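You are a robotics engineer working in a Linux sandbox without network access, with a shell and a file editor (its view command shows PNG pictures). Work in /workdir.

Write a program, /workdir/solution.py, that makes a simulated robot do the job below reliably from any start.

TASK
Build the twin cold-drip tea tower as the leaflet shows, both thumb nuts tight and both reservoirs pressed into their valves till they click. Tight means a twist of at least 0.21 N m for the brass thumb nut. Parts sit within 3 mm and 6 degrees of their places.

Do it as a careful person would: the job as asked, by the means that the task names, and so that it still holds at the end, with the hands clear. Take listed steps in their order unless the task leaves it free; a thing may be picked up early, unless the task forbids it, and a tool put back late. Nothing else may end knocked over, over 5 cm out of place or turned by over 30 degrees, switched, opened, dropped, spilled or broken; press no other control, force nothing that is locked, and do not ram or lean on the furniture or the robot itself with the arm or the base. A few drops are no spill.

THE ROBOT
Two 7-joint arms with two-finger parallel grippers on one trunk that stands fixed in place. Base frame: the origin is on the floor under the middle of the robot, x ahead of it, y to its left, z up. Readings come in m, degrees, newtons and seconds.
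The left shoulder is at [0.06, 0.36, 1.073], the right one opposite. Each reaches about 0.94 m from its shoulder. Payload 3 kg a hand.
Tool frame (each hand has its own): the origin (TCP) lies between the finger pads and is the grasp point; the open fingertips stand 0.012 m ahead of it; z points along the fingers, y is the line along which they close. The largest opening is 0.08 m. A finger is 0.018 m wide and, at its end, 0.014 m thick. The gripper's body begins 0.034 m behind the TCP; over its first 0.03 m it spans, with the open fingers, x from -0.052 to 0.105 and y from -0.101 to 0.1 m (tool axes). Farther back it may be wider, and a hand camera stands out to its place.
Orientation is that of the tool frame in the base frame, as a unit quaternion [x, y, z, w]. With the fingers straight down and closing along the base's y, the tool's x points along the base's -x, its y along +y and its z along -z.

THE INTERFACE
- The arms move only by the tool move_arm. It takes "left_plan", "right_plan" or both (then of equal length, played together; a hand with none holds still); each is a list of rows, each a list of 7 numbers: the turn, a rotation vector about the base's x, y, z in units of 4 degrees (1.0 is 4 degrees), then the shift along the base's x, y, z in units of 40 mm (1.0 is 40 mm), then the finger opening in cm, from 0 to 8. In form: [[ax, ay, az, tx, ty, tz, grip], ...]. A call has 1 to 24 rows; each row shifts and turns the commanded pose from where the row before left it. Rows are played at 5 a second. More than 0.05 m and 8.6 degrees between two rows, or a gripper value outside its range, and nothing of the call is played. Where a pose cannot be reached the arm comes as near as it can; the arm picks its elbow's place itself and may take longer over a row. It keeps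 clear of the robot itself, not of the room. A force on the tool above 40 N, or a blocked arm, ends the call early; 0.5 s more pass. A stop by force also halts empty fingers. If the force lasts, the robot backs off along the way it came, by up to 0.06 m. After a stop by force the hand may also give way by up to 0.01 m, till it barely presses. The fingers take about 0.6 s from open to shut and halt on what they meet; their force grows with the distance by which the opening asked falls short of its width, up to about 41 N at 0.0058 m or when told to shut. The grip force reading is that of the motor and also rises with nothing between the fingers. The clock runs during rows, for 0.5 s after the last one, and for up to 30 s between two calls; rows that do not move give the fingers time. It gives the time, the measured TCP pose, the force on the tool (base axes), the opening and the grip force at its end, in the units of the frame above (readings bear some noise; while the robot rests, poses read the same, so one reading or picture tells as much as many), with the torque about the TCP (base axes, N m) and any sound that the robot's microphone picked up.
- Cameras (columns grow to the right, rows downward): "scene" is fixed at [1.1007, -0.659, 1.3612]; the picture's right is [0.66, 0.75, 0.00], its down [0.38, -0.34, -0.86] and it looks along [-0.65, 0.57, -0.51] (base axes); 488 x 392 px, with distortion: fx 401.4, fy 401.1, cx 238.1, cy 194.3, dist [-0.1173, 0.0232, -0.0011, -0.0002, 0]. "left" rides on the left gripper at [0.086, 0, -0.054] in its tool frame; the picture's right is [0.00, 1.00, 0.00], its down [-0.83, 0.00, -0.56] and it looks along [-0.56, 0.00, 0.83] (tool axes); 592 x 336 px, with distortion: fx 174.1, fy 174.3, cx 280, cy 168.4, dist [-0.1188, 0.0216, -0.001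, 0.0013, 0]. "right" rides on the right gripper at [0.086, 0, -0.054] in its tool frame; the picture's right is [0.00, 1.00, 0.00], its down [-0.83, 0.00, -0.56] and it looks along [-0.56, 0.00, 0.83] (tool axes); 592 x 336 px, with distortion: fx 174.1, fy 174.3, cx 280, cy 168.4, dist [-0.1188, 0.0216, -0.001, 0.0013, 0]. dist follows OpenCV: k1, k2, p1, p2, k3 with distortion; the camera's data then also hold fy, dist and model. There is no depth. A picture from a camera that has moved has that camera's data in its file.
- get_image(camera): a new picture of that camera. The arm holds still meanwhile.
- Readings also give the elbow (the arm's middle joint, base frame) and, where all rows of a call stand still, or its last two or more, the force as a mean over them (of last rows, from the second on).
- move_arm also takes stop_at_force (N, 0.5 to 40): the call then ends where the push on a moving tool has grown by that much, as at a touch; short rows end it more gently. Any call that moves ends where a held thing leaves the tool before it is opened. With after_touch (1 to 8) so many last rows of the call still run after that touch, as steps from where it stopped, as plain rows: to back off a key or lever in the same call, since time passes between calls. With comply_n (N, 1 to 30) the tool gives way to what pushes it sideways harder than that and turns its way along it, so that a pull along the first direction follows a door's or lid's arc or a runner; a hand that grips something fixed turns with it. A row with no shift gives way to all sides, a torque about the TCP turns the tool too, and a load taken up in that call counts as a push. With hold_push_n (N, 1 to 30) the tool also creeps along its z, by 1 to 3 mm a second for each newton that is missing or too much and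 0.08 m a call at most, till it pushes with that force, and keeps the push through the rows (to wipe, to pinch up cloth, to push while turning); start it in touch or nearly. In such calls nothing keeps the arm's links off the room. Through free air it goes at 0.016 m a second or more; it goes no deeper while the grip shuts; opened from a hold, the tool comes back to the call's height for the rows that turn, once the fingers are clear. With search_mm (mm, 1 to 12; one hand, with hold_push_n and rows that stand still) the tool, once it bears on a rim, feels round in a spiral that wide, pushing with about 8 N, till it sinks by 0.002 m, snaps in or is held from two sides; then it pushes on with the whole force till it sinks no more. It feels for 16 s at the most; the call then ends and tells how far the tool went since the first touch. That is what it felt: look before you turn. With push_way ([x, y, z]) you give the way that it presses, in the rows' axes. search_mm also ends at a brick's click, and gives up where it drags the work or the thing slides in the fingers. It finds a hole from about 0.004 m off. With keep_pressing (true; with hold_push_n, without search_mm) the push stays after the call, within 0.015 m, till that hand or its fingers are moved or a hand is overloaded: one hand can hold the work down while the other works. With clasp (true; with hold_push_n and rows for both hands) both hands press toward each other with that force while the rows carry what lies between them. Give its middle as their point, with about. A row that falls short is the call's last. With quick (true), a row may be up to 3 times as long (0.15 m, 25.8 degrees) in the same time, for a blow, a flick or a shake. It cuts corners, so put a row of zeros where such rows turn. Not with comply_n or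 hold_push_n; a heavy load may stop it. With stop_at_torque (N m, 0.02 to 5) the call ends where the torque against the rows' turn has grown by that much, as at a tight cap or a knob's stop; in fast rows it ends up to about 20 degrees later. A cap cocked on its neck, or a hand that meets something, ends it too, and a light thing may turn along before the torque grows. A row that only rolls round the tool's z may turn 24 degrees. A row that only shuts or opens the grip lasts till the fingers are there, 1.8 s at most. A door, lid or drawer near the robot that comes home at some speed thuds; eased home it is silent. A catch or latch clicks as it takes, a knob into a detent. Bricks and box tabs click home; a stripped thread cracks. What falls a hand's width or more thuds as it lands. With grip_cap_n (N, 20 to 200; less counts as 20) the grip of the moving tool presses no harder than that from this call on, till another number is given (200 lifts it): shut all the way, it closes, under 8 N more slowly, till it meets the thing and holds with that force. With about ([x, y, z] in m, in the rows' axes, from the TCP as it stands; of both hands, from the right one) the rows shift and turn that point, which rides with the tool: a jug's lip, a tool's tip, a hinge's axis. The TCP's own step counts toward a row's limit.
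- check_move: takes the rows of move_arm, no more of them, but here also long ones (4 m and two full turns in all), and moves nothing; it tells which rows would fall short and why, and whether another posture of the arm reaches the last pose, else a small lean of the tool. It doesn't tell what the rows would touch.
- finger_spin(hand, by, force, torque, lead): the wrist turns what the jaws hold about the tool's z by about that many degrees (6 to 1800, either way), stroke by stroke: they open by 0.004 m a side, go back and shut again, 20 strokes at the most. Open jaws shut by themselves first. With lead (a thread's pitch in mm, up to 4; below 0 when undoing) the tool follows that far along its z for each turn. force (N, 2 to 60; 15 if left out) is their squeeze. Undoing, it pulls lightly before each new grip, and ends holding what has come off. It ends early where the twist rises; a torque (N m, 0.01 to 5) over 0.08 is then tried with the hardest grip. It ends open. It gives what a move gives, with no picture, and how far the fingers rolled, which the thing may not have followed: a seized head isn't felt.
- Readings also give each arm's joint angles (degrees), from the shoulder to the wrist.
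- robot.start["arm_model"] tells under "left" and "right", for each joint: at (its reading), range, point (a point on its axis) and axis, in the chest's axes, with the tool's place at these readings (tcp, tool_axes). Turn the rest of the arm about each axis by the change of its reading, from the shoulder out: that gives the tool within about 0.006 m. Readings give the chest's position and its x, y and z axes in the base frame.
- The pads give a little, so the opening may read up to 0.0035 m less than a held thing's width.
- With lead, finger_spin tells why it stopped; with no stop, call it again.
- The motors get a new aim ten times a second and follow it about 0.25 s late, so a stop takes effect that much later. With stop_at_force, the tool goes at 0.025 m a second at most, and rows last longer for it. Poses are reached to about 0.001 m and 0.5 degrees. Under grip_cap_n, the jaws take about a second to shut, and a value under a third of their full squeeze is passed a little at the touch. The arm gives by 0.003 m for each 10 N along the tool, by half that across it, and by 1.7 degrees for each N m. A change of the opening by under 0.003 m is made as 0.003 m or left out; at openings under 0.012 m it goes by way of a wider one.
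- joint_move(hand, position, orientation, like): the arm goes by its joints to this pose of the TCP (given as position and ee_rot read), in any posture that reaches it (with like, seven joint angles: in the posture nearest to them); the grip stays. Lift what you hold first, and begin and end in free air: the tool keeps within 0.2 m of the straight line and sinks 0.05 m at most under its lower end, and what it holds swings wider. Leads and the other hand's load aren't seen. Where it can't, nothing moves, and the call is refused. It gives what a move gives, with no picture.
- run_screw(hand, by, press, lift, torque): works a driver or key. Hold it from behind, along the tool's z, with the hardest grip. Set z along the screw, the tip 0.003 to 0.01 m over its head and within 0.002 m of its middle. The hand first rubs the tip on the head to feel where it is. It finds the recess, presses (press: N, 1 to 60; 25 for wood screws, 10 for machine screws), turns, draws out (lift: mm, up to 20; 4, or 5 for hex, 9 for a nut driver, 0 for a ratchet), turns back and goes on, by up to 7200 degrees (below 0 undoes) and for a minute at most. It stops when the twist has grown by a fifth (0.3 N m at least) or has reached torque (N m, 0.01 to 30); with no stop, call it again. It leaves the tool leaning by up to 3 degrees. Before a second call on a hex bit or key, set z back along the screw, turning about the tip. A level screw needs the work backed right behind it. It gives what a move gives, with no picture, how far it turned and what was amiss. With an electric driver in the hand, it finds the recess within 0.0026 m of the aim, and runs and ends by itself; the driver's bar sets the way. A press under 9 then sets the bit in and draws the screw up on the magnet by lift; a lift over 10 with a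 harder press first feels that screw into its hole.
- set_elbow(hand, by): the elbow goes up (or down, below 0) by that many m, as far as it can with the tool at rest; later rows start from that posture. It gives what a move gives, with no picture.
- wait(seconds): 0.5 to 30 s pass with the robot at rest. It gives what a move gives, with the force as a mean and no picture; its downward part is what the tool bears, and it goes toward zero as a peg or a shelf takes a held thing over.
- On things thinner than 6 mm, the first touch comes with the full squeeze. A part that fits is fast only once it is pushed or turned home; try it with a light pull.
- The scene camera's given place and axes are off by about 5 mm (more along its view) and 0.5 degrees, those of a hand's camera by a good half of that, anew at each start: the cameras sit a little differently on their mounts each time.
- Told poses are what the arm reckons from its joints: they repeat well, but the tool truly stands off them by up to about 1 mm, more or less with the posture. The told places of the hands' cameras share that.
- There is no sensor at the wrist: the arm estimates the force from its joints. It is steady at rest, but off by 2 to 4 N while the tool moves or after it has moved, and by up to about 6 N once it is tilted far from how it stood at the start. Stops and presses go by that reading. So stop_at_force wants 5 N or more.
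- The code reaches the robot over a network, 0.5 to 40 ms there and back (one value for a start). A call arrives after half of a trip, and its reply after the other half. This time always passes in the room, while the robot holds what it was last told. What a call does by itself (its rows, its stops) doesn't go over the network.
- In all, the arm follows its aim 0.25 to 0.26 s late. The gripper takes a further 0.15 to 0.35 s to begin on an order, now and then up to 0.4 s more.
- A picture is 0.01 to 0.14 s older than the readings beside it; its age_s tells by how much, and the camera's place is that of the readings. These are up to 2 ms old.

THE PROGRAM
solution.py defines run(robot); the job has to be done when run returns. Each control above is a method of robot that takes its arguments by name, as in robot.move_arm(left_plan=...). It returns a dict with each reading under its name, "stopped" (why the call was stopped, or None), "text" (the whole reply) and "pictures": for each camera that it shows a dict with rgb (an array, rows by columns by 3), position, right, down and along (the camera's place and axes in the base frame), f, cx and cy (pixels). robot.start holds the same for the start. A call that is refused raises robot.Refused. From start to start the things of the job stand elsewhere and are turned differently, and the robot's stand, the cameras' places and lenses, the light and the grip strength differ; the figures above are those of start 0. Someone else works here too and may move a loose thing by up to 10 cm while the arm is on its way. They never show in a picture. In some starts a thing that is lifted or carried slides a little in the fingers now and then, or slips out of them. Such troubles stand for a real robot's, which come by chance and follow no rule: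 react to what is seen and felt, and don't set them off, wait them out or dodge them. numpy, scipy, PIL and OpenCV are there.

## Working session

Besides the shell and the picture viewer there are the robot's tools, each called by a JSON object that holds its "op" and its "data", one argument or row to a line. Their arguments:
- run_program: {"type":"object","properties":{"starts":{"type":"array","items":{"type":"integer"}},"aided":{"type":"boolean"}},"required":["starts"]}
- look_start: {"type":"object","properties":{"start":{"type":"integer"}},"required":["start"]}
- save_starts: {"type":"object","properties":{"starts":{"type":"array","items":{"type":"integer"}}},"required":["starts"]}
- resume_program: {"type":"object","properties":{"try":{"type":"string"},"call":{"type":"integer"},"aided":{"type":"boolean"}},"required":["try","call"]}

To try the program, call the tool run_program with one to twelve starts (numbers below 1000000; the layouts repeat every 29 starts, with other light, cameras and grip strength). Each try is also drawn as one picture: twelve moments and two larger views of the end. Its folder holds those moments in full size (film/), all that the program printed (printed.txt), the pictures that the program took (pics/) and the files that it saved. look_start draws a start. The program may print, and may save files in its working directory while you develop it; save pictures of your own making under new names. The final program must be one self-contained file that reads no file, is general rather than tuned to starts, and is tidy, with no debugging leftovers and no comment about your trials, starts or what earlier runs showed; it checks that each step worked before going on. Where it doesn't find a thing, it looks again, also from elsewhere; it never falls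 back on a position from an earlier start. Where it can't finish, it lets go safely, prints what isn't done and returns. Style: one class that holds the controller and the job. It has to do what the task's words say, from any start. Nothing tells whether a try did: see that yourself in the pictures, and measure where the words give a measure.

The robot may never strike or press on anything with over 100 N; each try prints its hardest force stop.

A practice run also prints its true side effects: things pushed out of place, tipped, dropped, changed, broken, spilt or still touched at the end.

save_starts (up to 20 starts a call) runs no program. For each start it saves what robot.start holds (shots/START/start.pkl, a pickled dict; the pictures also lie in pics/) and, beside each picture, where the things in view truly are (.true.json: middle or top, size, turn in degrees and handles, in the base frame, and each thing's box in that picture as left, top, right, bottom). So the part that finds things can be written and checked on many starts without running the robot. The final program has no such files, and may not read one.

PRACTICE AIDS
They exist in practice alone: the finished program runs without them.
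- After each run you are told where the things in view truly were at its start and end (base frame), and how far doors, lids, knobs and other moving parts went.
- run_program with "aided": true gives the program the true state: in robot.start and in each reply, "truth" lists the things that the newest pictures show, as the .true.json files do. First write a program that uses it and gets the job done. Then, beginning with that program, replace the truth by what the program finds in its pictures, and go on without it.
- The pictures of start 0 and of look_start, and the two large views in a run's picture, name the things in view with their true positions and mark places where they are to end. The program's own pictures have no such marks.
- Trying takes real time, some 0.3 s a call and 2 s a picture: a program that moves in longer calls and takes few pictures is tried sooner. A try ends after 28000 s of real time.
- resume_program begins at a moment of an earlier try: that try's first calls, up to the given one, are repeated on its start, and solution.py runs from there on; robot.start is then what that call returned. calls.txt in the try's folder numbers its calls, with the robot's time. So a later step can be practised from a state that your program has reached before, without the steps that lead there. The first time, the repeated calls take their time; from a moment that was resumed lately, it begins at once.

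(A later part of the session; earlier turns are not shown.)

View /workdir/v/a.png

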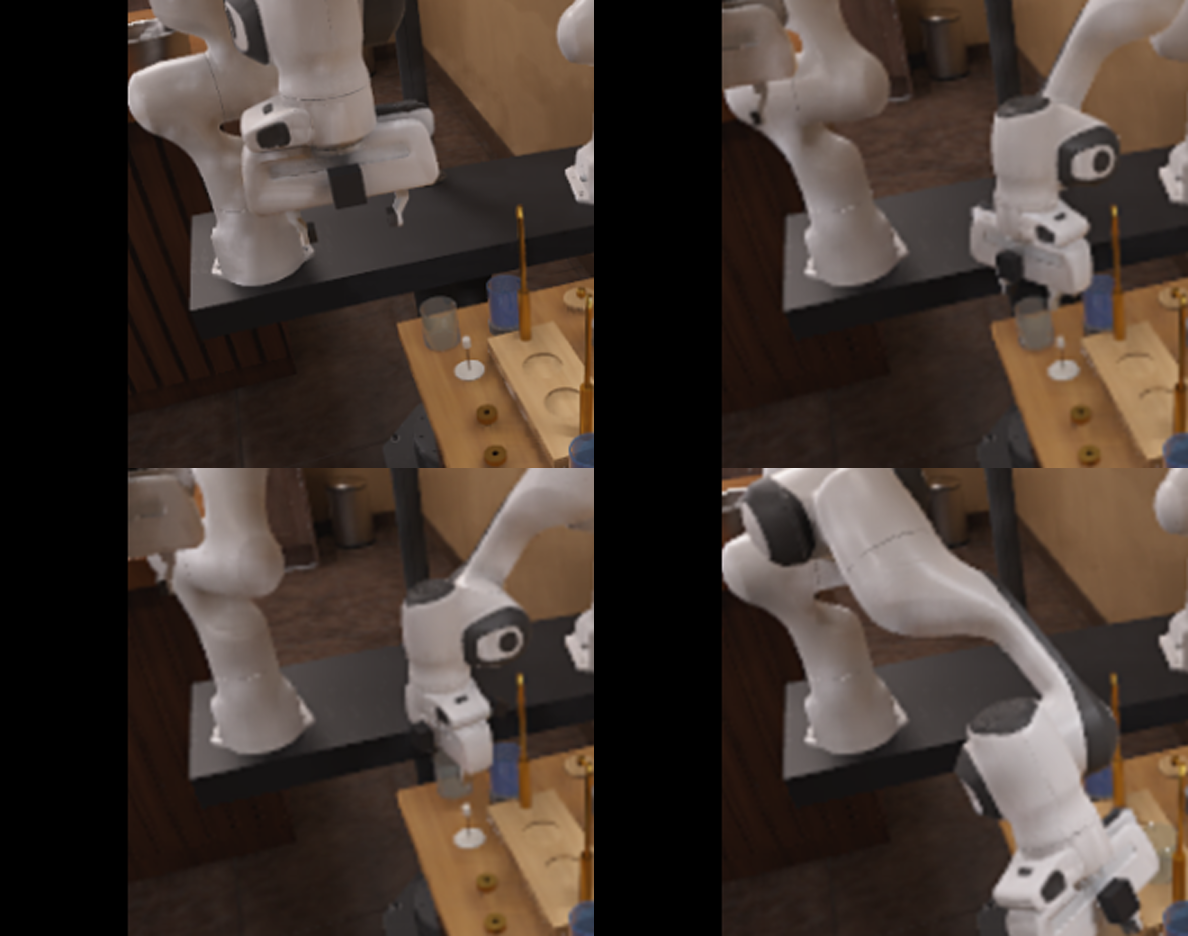

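```bash
cd /workdir; wc -l src/*.py; cat build.py; cat src/a_head.py
```

```text
  224 src/a_head.py
  386 src/b_move.py
  254 src/c_see.py
  455 src/d_job.py
  106 src/z_dev.py
 1425 total
import sys,glob,zlib,base64
src=open('/workdir/src/a_head.py').read()+''.join(open(f).read() for f in sorted(glob.glob('/workdir/src/[b-y]_*.py')))
if sys.argv[1:2]==['final']:
    src=src.rstrip()+'\n\n\ndef run(robot):\n    TeaTower(robot).build()\n'
else:
    st=[a for a in sys.argv[1:] if a.endswith('.pkl')];ex=[a for a in sys.argv[1:] if a.endswith('.py')]
    src+='\nSTOP=99;SKIP=0\n'+''.join(a+'\n' for a in sys.argv[1:] if '=' in a)
    src+='\nSTATE=%r\n'%(base64.b64encode(zlib.compress(open(st[0],'rb').read())) if st else None)+open('/workdir/src/z_dev.py').read()+''.join(open(e).read() for e in ex)
compile(src,'s','exec');open('/workdir/solution.py','w').write(src)
"""Builds the twin cold-drip tea tower with two arms and their hand cameras.

Parts are found by colour, located by fitting their outlines to the pictures, taken with a grasp that
keeps the arm clear of everything else, and lowered into place under a force guard.
Lengths are in metres, angles in degrees; a part's own frame has its origin in the middle of its top.
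"""
from types import SimpleNamespace as Record

import cv2
import numpy as np
from scipy.spatial.transform import Rotation

TABLE = 0.74
BASE_TOP = 0.766
ROD_TOP = 0.99
ROD_X = 0.112
SEAT_X = 0.042
SAFE_GAP = 0.003
TIGHT_GAP = 0.001
TWIST = 0.3  # N m; well above the 0.21 asked for, since the reading is noisy
PITCH = 1.25  # mm
MAX_SETBACKS = 12
IN_HOLDERS = ("brew glass", "valve", "reservoir")
HANDS = ("left", "right")
PARKED = {"left": np.array([0.47, 0.37, 1.18]), "right": np.array([0.47, -0.43, 1.18])}
UP = np.array([0.0, 0.0, 1.0])
FINGERS_DOWN = np.diag([-1.0, 1.0, -1.0])
CAMERA_AXES = Rotation.from_euler("xyz", [-34.24, 0, 90], degrees=True).as_matrix()
CAMERA_PLACE = np.array([0.0859, 0.0, -0.0543])

# Mean and spread of log brightness, log red/green and log blue/green, all relative to the table.
COLOURS = {
    "table": ((-0.08, 0.01, 0.0), (0.26, 0.045, 0.055)),
    "wood": ((0.18, -0.085, 0.115), (0.15, 0.035, 0.045)),
    "amber": ((-0.36, 0.09, -0.1), (0.16, 0.06, 0.09)),
    "black": ((-1.2, -0.23, 0.42), (0.35, 0.08, 0.10)),
    "grey": ((-0.1, -0.24, 0.42), (0.22, 0.05, 0.06)),
    "white": ((0.38, -0.235, 0.39), (0.14, 0.05, 0.07)),
    "glass": ((-0.11, -0.11, 0.245), (0.13, 0.04, 0.06)),
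    "gold": ((0.1, -0.05, -0.29), (0.4, 0.09, 0.10)),
    "bronze": ((-0.6, 0.24, -0.58), (0.22, 0.09, 0.18)),
    "blue": ((-0.6, -0.4, 0.85), (0.35, 0.25, 0.22)),
}


# Outline elements. shade is +1 where the part is brighter than what lies beyond the edge, -1 where darker.
def ring(z, r, x=0.0, half="all", shade=0):
    return Record(form="ring", at=np.array([x, 0, z]), r=r, half=half, shade=shade)


def flanks(z0, z1, r, x=0.0, shade=0):
    return Record(form="flanks", at=np.array([x, 0, z0]), height=z1 - z0, r=r, shade=shade)


def frame(hx, y0, y1, z0, z1, shade=0):
    corners = np.array([[-hx, y0, z0], [hx, y0, z0], [hx, y1, z1], [-hx, y1, z1]])
    at = corners.mean(0)
    return [Record(form="line", at=at, a=corners[i - 1] - at, b=corners[i] - at, shade=shade) for i in range(4)]


def moved(outline, x, z):
    return [Record(**{**vars(element), "at": element.at + (x, 0, z)}) for element in outline]


# Colour probes: the share of these points at height z that has (or, if not wanted, lacks) the colours.
def disc(colours, z, r0, r1, wanted=True):
    points = np.mgrid[-r1:r1 + 1e-6:0.001, -r1:r1 + 1e-6:0.001].reshape(2, -1).T
    radius = np.hypot(*points.T)
    return Record(colours=colours, z=z, points=points[(radius >= r0) & (radius <= r1)], wanted=wanted)


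def strip(colours, z, x0, x1, y0, y1, wanted=True):
    points = np.mgrid[x0:x1:0.001, y0:y1:0.001].reshape(2, -1).T
    return Record(colours=colours, z=z, points=points, wanted=wanted)


def board(hx, hy):
    return [strip("wood", -0.002, -hx + 0.004, hx - 0.004, -hy + 0.003, hy - 0.003),
            strip("wood", -0.002, -hx, hx, hy + 0.004, hy + 0.012, False),
            strip("wood", -0.002, -hx, hx, -hy - 0.012, -hy - 0.004, False),
            strip("wood", -0.002, hx + 0.004, hx + 0.014, -hy, hy, False),
            strip("wood", -0.002, -hx - 0.014, -hx - 0.004, -hy, hy, False)]


SHEET = 0.307 * np.array([np.sin(np.radians(30)), np.cos(np.radians(30))])

# top: height of a part's top as it is laid out; solids: (radius, depth of top, depth of bottom).
KINDS = {
    "base": Record(
        top=BASE_TOP, yaws=range(-88, 92, 4), probes=board(0.135, 0.055),
        outline=frame(0.135, -0.055, 0.055, 0, 0, 1) + [
            element for side in (-1, 1) for element in (
                flanks(0.005, 0.08, 0.0086, side * ROD_X), flanks(0.095, 0.219, 0.004, side * ROD_X),
                ring(0, 0.0293, side * SEAT_X, "near"))]),
    "leaflet": Record(
        top=TABLE, yaws=range(-12, 13, 2),
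        probes=[strip("white grey", 0, -0.205, 0.205, 0.001, 0.007),
                strip("white grey", 0, -0.205, 0.205, -0.01, -0.002, False)] + [
                    strip("white grey", 0.05, x - 0.006, x + 0.006, 0.02, 0.036, abs(x) < 0.212)
                    for x in (-0.222, -0.204, 0.204, 0.222)],
        outline=frame(0.212, 0.0025, SHEET[0], 0.0043, SHEET[1], 1)),
    "beaker": Record(
        top=0.806, width=0.056, depth=0.01, probes=[disc("glass", -0.045, 0, 0.02), disc("glass", -0.064, 0, 0.024)],
        solids=[(0.028, 0, 0.066)],
        outline=[ring(0, 0.028), ring(0, 0.0255), flanks(-0.062, -0.004, 0.028), ring(-0.066, 0.028, half="near")]),
    "shelf": Record(
        top=0.767, width=0.052, depth=0.003, yaws=range(-88, 92, 4), probes=board(0.13, 0.026), solids=[(0.0, 0, 0.015)],
        outline=frame(0.13, -0.026, 0.026, 0, 0) + [
            ring(0, r, side * x) for side in (-1, 1) for x, r in ((SEAT_X, 0.0119), (ROD_X, 0.0046))]),
    "brew glass": Record(
        top=0.832, width=0.054, depth=0.01, probes=[disc("amber bronze", -0.012, 0, 0.02), disc("amber bronze", -0.04, 0, 0.02),
                           disc("grey", -0.055, 0.024, 0.04)],
        solids=[(0.027, 0, 0.055), (0.011, 0.055, 0.082)],
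        outline=[ring(0, 0.027), ring(0, 0.0242), flanks(-0.052, -0.004, 0.0265), ring(-0.055, 0.026, half="near")]),
    "filter": Record(
        top=0.804, width=0.012, depth=0.001, probes=[disc("white", -0.061, 0.005, 0.019), disc("white", -0.061, 0.027, 0.033, False)],
        solids=[(0.006, 0, 0.014), (0.002, 0.014, 0.061), (0.0225, 0.061, 0.064)],
        outline=[ring(-0.061, 0.0225, half="far", shade=1), ring(-0.063, 0.0225, half="near", shade=1),
                 ring(0, 0.006, half="far"), flanks(-0.013, -0.002, 0.006), ring(-0.014, 0.006, half="near")]),
    "spacer": Record(
        top=0.832, width=0.0174, depth=0.001, probes=[disc("bronze", -0.075, 0, 0.005), disc("bronze", -0.045, 0, 0.005),
                           disc("bronze gold", -0.015, 0, 0.005), disc("bronze", 0.03, 0, 0.005, False)],
        solids=[(0.0087, 0, 0.092)],
        outline=[ring(0, 0.0087), ring(0, 0.0047, shade=-1), flanks(-0.09, -0.003, 0.0087),
                 ring(-0.092, 0.0087, half="near")]),
    "nut": Record(
        top=0.757, width=0.029, depth=0.004, probes=[disc("gold", 0, 0.006, 0.013), disc("gold", 0, 0.019, 0.025, False)],
        solids=[(0.015, 0, 0.011), (0.009, 0.011, 0.017)],
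        outline=[ring(0, 0.0145), ring(0, 0.004, shade=-1), ring(-0.011, 0.0145, half="near")]),
    "valve": Record(
        top=0.792, width=0.034, depth=0.004, probes=[disc("black", 0, 0, 0.015), disc("black", 0, 0.022, 0.028, False)],
        solids=[(0.017, 0, 0.015), (0.011, 0.015, 0.043)],
        outline=[ring(0, 0.017, half="far"), ring(0, 0.007, shade=-1), flanks(-0.014, -0.001, 0.017),
                 ring(-0.015, 0.017, half="near")]),
    "reservoir": Record(
        top=0.824, width=0.056, depth=0.012, probes=[disc("blue", -0.012, 0, 0.022), disc("blue", -0.05, 0, 0.022)],
        solids=[(0.028, 0, 0.067), (0.0065, 0.067, 0.081)],
        outline=[ring(0, 0.028), ring(0, 0.0252), flanks(-0.063, -0.004, 0.0275), ring(-0.067, 0.027, half="near")]),
    "lid": Record(
        top=0.768, width=0.015, depth=0.003, probes=[disc("wood", -0.014, 0.012, 0.026), disc("wood", -0.014, 0.034, 0.04, False),
                           disc("gold bronze", -0.004, 0, 0.006)],
        solids=[(0.0075, 0, 0.014), (0.029, 0.014, 0.02), (0.024, 0.02, 0.028)],
        outline=[ring(-0.014, 0.029), ring(-0.02, 0.029, half="near"), ring(0, 0.0075, half="far"),
                 flanks(-0.013, -0.002, 0.0075), ring(-0.014, 0.0075, half="near")]),
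}


def turn(vector):
    """The rotation matrix of a rotation vector in radians."""
    return cv2.Rodrigues(np.asarray(vector, float))[0]


def upright(position, yaw=0.0):
    return Record(p=np.array(position, float), R=turn(UP * np.radians(yaw)))


def carried(tool, grip):
    """The pose of a part in the room, given its pose in the tool's frame."""
    return Record(p=tool.p + tool.R @ grip.p, R=tool.R @ grip.R)


def heading(pose):
    return np.degrees(np.arctan2(pose.R[1, 0], pose.R[0, 0]))


def attitude(angles):
    """The tool's axes for a yaw, a tilt about the closing line and a roll, all from fingers down."""
    return Rotation.from_euler("ZYX", angles, degrees=True).as_matrix() @ FINGERS_DOWN


def angles_of(axes, near_yaw):
    yaw, tilt, roll = Rotation.from_matrix(axes @ FINGERS_DOWN).as_euler("ZYX", degrees=True)
    return np.array([near_yaw + (yaw - near_yaw + 180) % 360 - 180, tilt, roll])


def shifts(x, y, z, step, tilt=0):
    """A grid of shifts, and of turns about y by whole degrees, that reaches this far to either side."""
    ranges = [np.arange(-round(r / step), round(r / step) + 1) * step for r in (x, y, z)]
    return np.stack(np.meshgrid(*ranges, [0], np.radians(np.arange(-tilt, tilt + 1)), [0]), -1).reshape(-1, 6)


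def column(centre, top, radius=0.0, half=(0.0, 0.0), yaw=0.0, bottom=0.0, slope=0.0):
    """An upright box with rounded corners, which also serves as a cylinder; its top may rise along its y."""
    return [centre[0], centre[1], np.cos(np.radians(yaw)), np.sin(np.radians(yaw)), *half, radius, top, bottom, slope]


def distances(points, columns, hollow_below=False):
    """Signed distance of each point from each column; unless hollow_below, they reach down to the floor."""
    cx, cy, c, s, hx, hy, radius, top, bottom, slope = np.array(columns, np.float32).T
    x, y, z = np.moveaxis(points.astype(np.float32), -1, 0)[..., None]
    across = c * (y - cy) - s * (x - cx)
    u, v = np.abs(c * (x - cx) + s * (y - cy)) - hx, np.abs(across) - hy
    side = np.hypot(np.maximum(u, 0), np.maximum(v, 0)) + np.minimum(np.maximum(u, v), 0) - radius
    high = (z - top - slope * across) / np.hypot(1, slope)
    if hollow_below:
        high = np.maximum(high, bottom - z)
    return np.hypot(np.maximum(side, 0), np.maximum(high, 0)) + np.minimum(np.maximum(side, high), 0)


def beads(xs, ys, zs, radius):
    """Spheres (x, y, z, radius) on a grid."""
    return np.stack(np.meshgrid(xs, ys, zs, [radius]), -1).reshape(-1, 4)


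# Seats on the tower in the leaflet's order: the part, its places along the tower, the height of its top when
# home, how far above that it meets its hole or rod, how far above it comes to rest, and what it is lined up with.
STEPS = [
    ("beaker", (-SEAT_X, SEAT_X), 0.827, 0.005, 0.0, "base"),
    ("shelf", (0.0,), 0.8665, 0.139, 0.0, "rods"),
    ("brew glass", (-SEAT_X, SEAT_X), 0.923, 0.026, 0.0, "shelf"),
    ("filter", (-SEAT_X, SEAT_X), 0.936, 0.051, 0.0, "brew glass"),
    ("spacer", (-ROD_X, ROD_X), 0.959, 0.124, 0.0, "rod"),
    ("shelf", (0.0,), 0.9735, 0.032, 0.0, "rods"),
    ("nut", (-ROD_X, ROD_X), 0.9905, 0.017, 0.009, "rod"),
    ("valve", (-SEAT_X, SEAT_X), 0.9885, 0.028, 0.0, "shelf"),
    ("reservoir", (-SEAT_X, SEAT_X), 1.0555, 0.014, 0.001, "valve"),
    ("lid", (-SEAT_X, SEAT_X), 1.0755, 0.008, 0.0, "reservoir"),
]


class Setback(Exception):
    """A step did not work; the message says what was seen or felt."""
```

```bash
cd /workdir; cat src/b_move.py
```

```text
class TeaTower:
    def __init__(self, robot):
        self.robot = robot
        self.reading = robot.start
        self.arms = {hand: self.make_arm(hand, side) for hand, side in zip(HANDS, (1, -1))}
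        self.tower = None
        self.leaflet = None
        self.loose = []
        self.holders = []
        self.holes = []
        self.work_area = None
        self.misses = []
        self.heard = []
        self.sweeps = 0
        self.seats = [Record(kind=kind, step=step, x=x, top=top, entry=entry, short=short, guide=guide,
                             filled=False, fast=not short, tries=0)
                      for step, (kind, places, top, entry, short, guide) in enumerate(STEPS) for x in places]

    def make_arm(self, hand, side):
        arm = Record(hand=hand, side=side, held=None, parked=False, offsets=[], level=0.0,
                     shoulder=self.reading["chest position"] + np.array(self.reading["arm_model"][hand]["point"][1]),
                     p=np.array(self.reading[hand + "_position"]), opening=0.08,
                     angles=angles_of(Rotation.from_quat(self.reading[hand + "_ee_rot"]).as_matrix(), 0),
                     mount=Record(p=CAMERA_PLACE.copy(), R=CAMERA_AXES.copy()))
        across, levels = np.linspace(-0.092, 0.092, 19), np.linspace(-0.1, -0.044, 6)
        shell = np.vstack([beads([-1, 1], across, levels, 0.01), beads([0], across, levels[-1:], 0.01),
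                           beads([0], across[[0, -1]], levels[:-1], 0.01)])
        middle, back = 1 - np.abs(shell[:, 1]) / 0.092, np.minimum((-0.034 - shell[:, 2]) / 0.055, 1)
        shell[:, 0] *= 0.009 + 0.003 * middle + (0.005 + 0.006 * middle) * back
        around = np.arange(20) * np.pi / 10
        arm.body = np.vstack([
            shell,
            beads([-0.048, -0.04], np.linspace(-0.012, 0.012, 5), np.linspace(-0.076, -0.044, 5), 0.005),
            [[0.092, 0, -0.064, 0.021]], np.linspace([0.03, 0, -0.1, 0.008], [0.08, 0, -0.07, 0.008], 6),
            [[0.035 * np.cos(a), 0.035 * np.sin(a), z, 0.011] for a in around for z in (-0.116, -0.135, -0.155)],
            beads([-0.004, 0.004], [-0.08, -0.065, -0.05, 0.05, 0.065, 0.08], [-0.127], 0.021)])
        return arm

    # ------------------------------------------------------------------ moving

    def rows(self, arm, position=None, angles=None, step=0.045):
        """The rows of a straight move from where the arm was last sent."""
        position = arm.p if position is None else np.array(position, float)
        angles = arm.angles if angles is None else np.array(angles, float)
        count = int(max(1, np.ceil(np.linalg.norm(position - arm.p) / step),
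                        np.ceil(np.linalg.norm(angles - arm.angles) / 8)))
        axes = attitude(np.linspace(arm.angles, angles, count + 1))
        turns = Rotation.from_matrix(axes[1:] @ axes[:-1].transpose(0, 2, 1)).as_rotvec(degrees=True)
        shift = (position - arm.p) / count
        arm.p, arm.angles = position, angles
        return [[*map(float, np.r_[vector / 4, shift / 0.04]), 100 * arm.opening] for vector in turns]

    def note(self, reply):
        self.reading = reply
        if reply.get("heard"):
            self.heard.append(str(reply["heard"]))

    def play(self, plans, rest=0, **options):
        """Plays each hand's rows, then rest rows that stand still. Returns why it was stopped, or None."""
        length = max(map(len, plans.values())) + rest
        for first in range(0, length, 24):
            chunk = {hand + "_plan": (rows + [[0.0] * 6 + [100 * self.arms[hand].opening]] * length)[
                first:min(first + 24, length)] for hand, rows in plans.items()}
            self.note(self.robot.move_arm(**chunk, **options))
            if self.reading["stopped"]:
                for hand in plans:
                    self.resync(self.arms[hand])
                return self.reading["stopped"]
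        return None

    def told_position(self, arm):
        return np.array(self.reading[arm.hand + "_position"]) - (np.mean(arm.offsets, 0) if arm.offsets else 0)

    def resync(self, arm):
        """Takes over the measured pose where it differs from the expected one by more than its noise."""
        position = self.told_position(arm)
        angles = angles_of(Rotation.from_quat(self.reading[arm.hand + "_ee_rot"]).as_matrix(), arm.angles[0])
        arm.p = position if np.linalg.norm((position - arm.p)[:2]) > 0.003 else np.r_[arm.p[:2], position[2]]
        if np.abs(angles - arm.angles).max() > 2:
            arm.angles = angles

    def go(self, arm, position=None, angles=None, step=0.045, rest=0):
        """A straight move through free air."""
        self.check(self.play({arm.hand: self.rows(arm, position, angles, step)}, rest))

    def set_fingers(self, arm, opening):
        arm.opening = float(np.clip(opening, 0, 0.08))
        self.play({arm.hand: []}, 3)
        return self.reading[arm.hand + "_grip_width"]

    def look(self, arm):
        """A picture from the resting arm; it also tells exactly where the tool stands."""
        picture = self.robot.get_image(camera=arm.hand)["pictures"][arm.hand]
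        view = self.make_view(arm.hand, picture, self.reading[arm.hand + "_grip_width"])
        arm.offsets.append(self.reading[arm.hand + "_position"] - view.p)
        arm.p, arm.angles = view.p.copy(), angles_of(view.R, arm.angles[0])
        if arm.held:
            view.load = self.solids_of(arm.held.kind, carried(view, arm.held.grip))
        return view

    def travel_height(self, arm, angles):
        """The height of the tool at which it and its load pass over everything."""
        axes = attitude(angles)
        spheres = self.hand_spheres(arm, 0.08)
        hang = (spheres[:, 3] - spheres[:, :3] @ axes[2]).max()
        if arm.held:
            hang = max(hang, KINDS[arm.held.kind].solids[-1][2] - arm.held.grip.p @ axes[2])
        return max([ROD_TOP + 0.01] + [seat.top for seat in self.seats if seat.filled]) + 0.025 + hang

    def within_reach(self, arm, position, angles):
        """This position, drawn toward the shoulder as far as the arm needs."""
        position, axes = np.array(position, float), attitude(angles)
        while self.wrist(arm, position, axes).stretch > 0.7145:
            position[:2] += 0.005 * (arm.shoulder - position)[:2]
        return position

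    def vertical_rows(self, arm, place, top, angles, step=0.045):
        """Rows up or down the vertical through place, bent inward where it leaves the arm's reach."""
        heights = np.linspace(arm.p[2], top, int(abs(top - arm.p[2]) / step) + 2)[1:]
        return [row for z in heights for row in self.rows(arm, self.within_reach(arm, [*place[:2], z], angles), angles)]

    def travel(self, arm, position, angles, rest=3):
        """Goes to a pose from above, by way of a height that clears everything."""
        other = self.arms[HANDS[arm.hand == "left"]]
        if not other.parked:
            self.park(other)
        arm.parked = False
        height = max(self.travel_height(arm, arm.angles), self.travel_height(arm, angles))
        self.rise(arm, height)
        start, above = (arm.p, arm.angles), np.r_[position[:2], max(height, position[2])]
        count = int(max(np.linalg.norm(above - arm.p) / 0.04, np.linalg.norm(angles - arm.angles) / 7.8)) + 1
        rows = []
        for place, turned in zip(np.linspace(start[0], above, count + 1)[1:],
                                 np.linspace(start[1], angles, count + 1)[1:]):
            rows += self.rows(arm, self.within_reach(arm, place, turned), turned)
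        descent = above[2] - position[2] > 0.001
        self.check(self.play({arm.hand: rows}, 0 if descent else rest))
        if descent:
            self.raise_elbow(arm)
            self.check(self.play({arm.hand: self.vertical_rows(arm, position, position[2], angles, 0.035)}, rest))

    @staticmethod
    def check(stopped):
        if stopped:
            raise Setback(f"a move ended early ({stopped})")

    def rise(self, arm, height):
        if arm.p[2] < height - 0.003:
            self.check(self.play({arm.hand: self.vertical_rows(arm, arm.p, height, arm.angles, 0.04)}))

    def raise_elbow(self, arm):
        """Brings an elbow that has wandered sideways back to the top, where the planner expects it."""
        expected = self.wrist(arm, arm.p, attitude(arm.angles)).elbow
        if np.linalg.norm(self.reading[arm.hand + "_elbow"] - expected) > 0.06:
            self.note(self.robot.set_elbow(hand=arm.hand, by=0.1))

    def park(self, arm):
        self.rise(arm, self.travel_height(arm, arm.angles))
        self.go(arm, PARKED[arm.hand], (0, 0, 0))
        arm.parked = True

    # ------------------------------------------------------------------ keeping clear

    @staticmethod
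    def wrist(arm, position, axes):
        """Where the wrist and the elbow stand for a tool pose, with the elbow up."""
        down = axes[:, 2]
        forearm = outward = (position - 0.207 * down - arm.shoulder) * (1, 1, 0)
        for _ in range(3):
            out = forearm + 0.8 * outward / np.linalg.norm(outward)
            out = out - down * (out @ down)
            out /= np.linalg.norm(out)
            centre = position - 0.207 * down - 0.088 * out
            stretch = np.linalg.norm(centre - arm.shoulder)
            line = (centre - arm.shoulder) / stretch
            lift = (UP - line * line[2]) / np.hypot(*line[:2])
            bend = np.arccos(min(1.0, (stretch ** 2 + 0.3928 ** 2 - 0.3266 ** 2) / (2 * stretch * 0.3928)))
            forearm = line * np.cos(bend + 0.2116) - lift * np.sin(bend + 0.2116)
        return Record(centre=centre, out=out, left=np.cross(out, down), forearm=forearm, stretch=stretch,
                      elbow=centre - 0.3928 * (line * np.cos(bend) - lift * np.sin(bend)))

    @staticmethod
    def hand_spheres(arm, opening):
        fingers = [beads([-0.005, 0.005], side * (opening / 2 + np.array(ys)), zs, 0.005) for side in (-1, 1)
                   for ys, zs in (((0.005, 0.011), (0.007, -0.002)), ((0.016,), (-0.011,)), ((0.022,), (-0.02, -0.03)))]
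        return np.vstack([arm.body] + fingers)

    def solids_of(self, kind, pose):
        half = (0.13, 0.026) if kind == "shelf" else (0.0, 0.0)
        return [column(pose.p, pose.p[2] - top, radius, half, heading(pose), pose.p[2] - bottom)
                for radius, top, bottom in KINDS[kind].solids]

    def seat_pose(self, seat):
        place = self.tower.p + self.tower.R[:, 0] * seat.x
        return upright([*place[:2], seat.top], heading(self.tower))

    def tower_solids(self, without=()):
        """The tower as built so far, but for the parts in these seats."""
        solids = [column(self.tower.p, BASE_TOP - 0.001, 0, (0.135, 0.055), heading(self.tower))]
        for side in (-1, 1):
            rod = self.tower.p + self.tower.R[:, 0] * side * ROD_X
            solids += [column(rod, ROD_TOP, 0.004), column(rod, 0.851, 0.0086)]
        return solids + [solid for seat in self.seats if seat.filled and all(seat is not other for other in without)
                         for solid in self.solids_of(seat.kind, self.seat_pose(seat))]

    def loose_solids(self, *without):
        return [solid for part in self.loose if all(part is not other for other in without)
                for solid in self.solids_of(part.kind, part.pose)]

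    def obstacles(self, *without):
        foot, behind, yaw = self.leaflet.p, self.leaflet.R[:, 1], heading(self.leaflet)
        sheet = column(foot, TABLE, 0, (0.22, SHEET[0]), yaw, slope=SHEET[1] / SHEET[0])
        wall = column(foot + behind * 0.72, 2.0, 0, (1.0, 0.5), yaw)
        return [sheet, wall] + self.tower_solids() + self.loose_solids(*without) + self.holders

    def strain(self, arm, position, angles, opening, obstacles, own):
        """A cost for the tool standing here, and the least clearance; own is the part between the fingers."""
        axes = attitude(angles)
        wrist = self.wrist(arm, position, axes)
        bearing = np.degrees(np.arctan2(*(position - arm.shoulder)[1::-1]))
        spin = np.degrees(np.arctan2(axes[:, 1] @ wrist.out, axes[:, 1] @ wrist.left))
        spin = arm.side * (angles[0] - bearing + (bearing - spin - angles[0] + 180) % 360 - 180)
        crossing = PARKED[HANDS[arm.hand == "left"]] - position
        skew = abs(wrist.forearm @ wrist.left)
        if (wrist.stretch > 0.714 or wrist.forearm @ wrist.out < -0.3 or skew > 0.35 or not -190 <= spin <= 98
                or np.hypot(*crossing[:2]) < 0.3 or -arm.side * crossing[1] < 0.16):
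            return np.inf, -np.inf
        hand = self.hand_spheres(arm, opening)
        links = np.array([(0, 0, -0.012, 0.058), (0, 0, 0.04, 0.058), (0, 0, 0.082, 0.06), (0.045, 0, 0, 0.057),
                          (0, 0.05, 0.085, 0.055), (0, 0.1, 0.075, 0.052), (0, 0.15, 0.05, 0.055)]
                         + [(0, back, 0, 0.063) for back in np.arange(0.08, 0.4, 0.04)])
        centres = np.vstack([hand[:, :3] @ axes.T + position,
                             wrist.centre + links[:, :3] @ [wrist.out, -wrist.forearm, wrist.left]])
        radii = np.r_[hand[:, 3], links[:, 3]][:, None]
        body = len(arm.body)
        centres[body:len(hand), 2] += 0.002
        gaps = np.r_[(distances(centres, obstacles) - radii).min(0),
                     (distances(centres[:body], own + [column(position, TABLE, 1.0)]) - radii[:body]).min(0)]
        cost = (np.maximum(0.02 - gaps, 0) ** 2 / 0.02 + 8 * np.maximum(0.004 - gaps, 0)).sum()
        cost += 15 * max(0, wrist.stretch - 0.68) ** 2 + 0.02 * skew + 3e-5 * max(0, abs(spin + 46) - 100)
        return cost, gaps.min()

    @staticmethod
    def tool_pose(kind, pose, grasp, yaw, taking=False):
        """Where the tool stands to hold the part in this pose; only to take it, it may stand aside."""
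        angles = np.array([yaw, grasp.tilt, grasp.roll], float)
        tilt = np.radians(abs(grasp.tilt))
        depth = grasp.depth - 0.009 * (np.cos(tilt) + np.sin(tilt) - 1)
        pad = pose.p + upright(UP, yaw).R @ [grasp.along, taking * grasp.aside, -depth]
        return pad - 0.003 * attitude(angles)[:, 2], angles

    def best_yaw(self, arm, kind, pose, grasp, obstacles, taking):
        """The least strained way to stand at a part with this grasp, as (cost, clearance, yaw)."""
        def attempt(yaw):
            cost, gap = self.strain(arm, *self.tool_pose(kind, pose, grasp, yaw, taking), opening, obstacles, own)
            return cost + 1e-5 * abs(yaw - bearing), gap, yaw

        opening, own = grasp.opening if taking else KINDS[kind].width + 0.01, self.solids_of(kind, pose)
        bearing = np.degrees(np.arctan2(*(pose.p - arm.shoulder)[1::-1]))
        yaws = heading(pose) + np.arange(-360, 361, 180) if kind == "shelf" else bearing + np.arange(-204, 205, 12)
        best = min(map(attempt, yaws[np.abs(arm.side * (yaws - bearing) + 46) < 155]), default=(np.inf, -np.inf, 0.0))
        if kind != "shelf" and best[0] < np.inf:
            best = min(best, *map(attempt, best[2] + np.array([-8, -4, 4, 8])))
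        return best

    @staticmethod
    def grasps(kind, fine):
        """The ways to hold a part, the plainest first; fine adds steps between them and shallower grips."""
        model, shelf = KINDS[kind], kind == "shelf"
        tilts = range(-30, 31, 5 if fine else 10) if shelf else range(-52, 53, 4) if fine else range(-40, 41, 8)
        alongs = np.arange(-0.095, 0.1, 0.01) if shelf else (-0.004, 0.0, 0.004) if fine else (0.0,)
        depths = (model.depth, 0.003) if fine and model.depth > 0.005 else (model.depth,)
        dodges = [(0.0, 0)] + [(side * aside, -side * roll) for side in (-1, 1) if shelf
                               for aside, roll in ((0, 4), (0.005, 4), (0.005, 8), (0.011, 8), (0.011, 12))]
        found = [Record(tilt=tilt, along=along, aside=aside, roll=roll, depth=depth,
                        opening=min(0.08, model.width + (0.012 + 2 * abs(aside) if shelf else 0.02)),
                        cost=5e-4 * abs(tilt) + 0.08 * abs(along) + 0.5 * abs(aside) + 1.5e-3 * abs(roll) - depth)
                 for tilt in tilts for along in alongs for depth in depths for aside, roll in dodges]
        return sorted(found, key=lambda grasp: grasp.cost)

    def plan(self, parts, goals, fine=False, grasps=None):
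        """Chooses which of the parts goes to which goal pose, with which arm and grasp; gap is the least clearance."""
        kind, best = parts[0].kind, Record(cost=np.inf, gap=-np.inf)
        for part in parts:
            obstacles, puts = np.float32(self.obstacles(part)), {}
            for grasp in grasps or self.grasps(kind, fine):
                for arm in self.arms.values():
                    cost = grasp.cost + 0.002 * arm.parked
                    if cost >= best.cost:
                        continue
                    take = self.best_yaw(arm, kind, part.pose, grasp, obstacles, True)
                    if cost + take[0] >= best.cost:
                        continue
                    key = (arm.hand, grasp.tilt, grasp.along, grasp.roll, grasp.depth)
                    if key not in puts:
                        puts[key] = min(self.best_yaw(arm, kind, goal, grasp, obstacles, False) + (number,)
                                        for number, goal in enumerate(goals))
                    put = puts[key]
                    if cost + take[0] + put[0] < best.cost:
                        best = Record(cost=cost + take[0] + put[0], gap=min(take[1], put[1]), part=part, arm=arm,
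                                      grasp=grasp, take_yaw=take[2], put_yaw=put[2], goal=put[3], spot=None)
        return self.plan(parts, goals, True) if best.gap < TIGHT_GAP and not (fine or grasps) else best

    def outlook(self, part):
        """The clearance with which the part can be fitted when its turn comes."""
        loose, seats = self.loose, self.seats
        step = min(seat.step for seat in seats if seat.kind == part.kind and not seat.filled)
        later = {seat.kind for seat in seats if seat.step > step}
        self.loose = [other for other in loose if other.kind in later]
        self.seats = [Record(**{**vars(seat), "filled": seat.filled or seat.step < step}) for seat in seats]
        plan = self.plan([part], [self.seat_pose(seat) for seat in seats if seat.step == step])
        self.loose, self.seats = loose, seats
        return plan.gap

    def room_to_take(self, part, without=None):
        """The best clearance with which the part can be taken now, if the part without were gone."""
        obstacles = np.float32(self.obstacles(part, without))
        return max(self.best_yaw(arm, part.kind, part.pose, grasp, obstacles, True)[1]
                   for grasp in self.grasps(part.kind, True) for arm in self.arms.values())

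    def free_spots(self, part):
        """Where the part can be set down: a roomy place on the table, or an empty holder that takes its neck."""
        if part.kind in IN_HOLDERS:
            rest = KINDS[part.kind].solids[0][2]
            return [upright(hole + rest * UP) for hole in self.holes
                    if all(np.hypot(*(other.pose.p - hole)[:2]) > 0.05 for other in self.loose)]
        grid = np.mgrid[0.3:0.8:0.02, -0.24:0.3:0.02, TABLE:TABLE + 1].T.reshape(-1, 3)
        inside = [cv2.pointPolygonTest(self.work_area, (x, y), True) >= -0.01 for x, y, _ in grid]
        ends = np.linspace(-0.11, 0.11, 5) if part.kind == "shelf" else [0.0]
        room = np.min([distances(grid + [x, 0, 0.001], self.obstacles()).min(1) for x in ends], 0)
        spots = []
        for cell in np.argsort(-room):
            if inside[cell] and room[cell] > 0.04 and all(np.hypot(*(grid[cell] - s.p)[:2]) > 0.06 for s in spots):
                spots.append(upright([*grid[cell, :2], TABLE + KINDS[part.kind].solids[-1][2]]))
        return spots[:5]

    def neighbours(self, part, reach):
        return [other for other in self.loose if np.hypot(*(other.pose.p - part.pose.p)[:2]) < reach]

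    def plan_detour(self, part, sake):
        """A plan that moves the part to a spot where it is easy to take and in nobody's way, or None.

        The part sake is the one that needs the room.
        """
        home = part.pose
        for spot in self.free_spots(part) if part.detours < 2 else []:
            plan = self.plan([part], [spot])
            part.pose = plan.spot = spot
            good = (plan.gap > TIGHT_GAP and (sake is part or self.room_to_take(sake) > TIGHT_GAP)
                    and all(self.outlook(other) > TIGHT_GAP for other in self.neighbours(part, 0.13)))
            part.pose = home
            if good:
                return plan
        return None

    def plan_relief(self, part):
        """A plan that brings the part out of its tight place or moves a neighbour out of the way, or None."""
        if self.room_to_take(part) > TIGHT_GAP:
            return None if part.kind in IN_HOLDERS else self.plan_detour(part, part)
        for other in self.neighbours(part, 0.16):
            if other is not part and self.room_to_take(part, other) > SAFE_GAP:
                detour = self.plan_detour(other, part)
                if detour:
                    return detour
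        return None

    def next_plan(self, seats):
        """What to take next: a part for one of these seats, or first one that must come out of a tight place."""
        parts = [part for part in self.loose if part.kind == seats[0].kind]
        if not parts:
            raise Setback(f"no {seats[0].kind} was found")
        plan = self.plan(parts, [self.seat_pose(seat) for seat in seats])
        awkward = parts if plan.gap < TIGHT_GAP else []
        for part in self.loose:
            if part.kind not in IN_HOLDERS + ("shelf", seats[0].kind) and part.weighed < seats[0].step:
                awkward = awkward + [part] * int(self.outlook(part) < TIGHT_GAP)
                part.weighed = seats[0].step if awkward and awkward[-1] is part else len(STEPS)
        for part in awkward:
            relief = self.plan_relief(part)
            if relief:
                for other in awkward:
                    other.weighed = -1
                return relief
        if plan.gap < -0.002:
            raise Setback(f"no {seats[0].kind} can be reached")
        return plan
```

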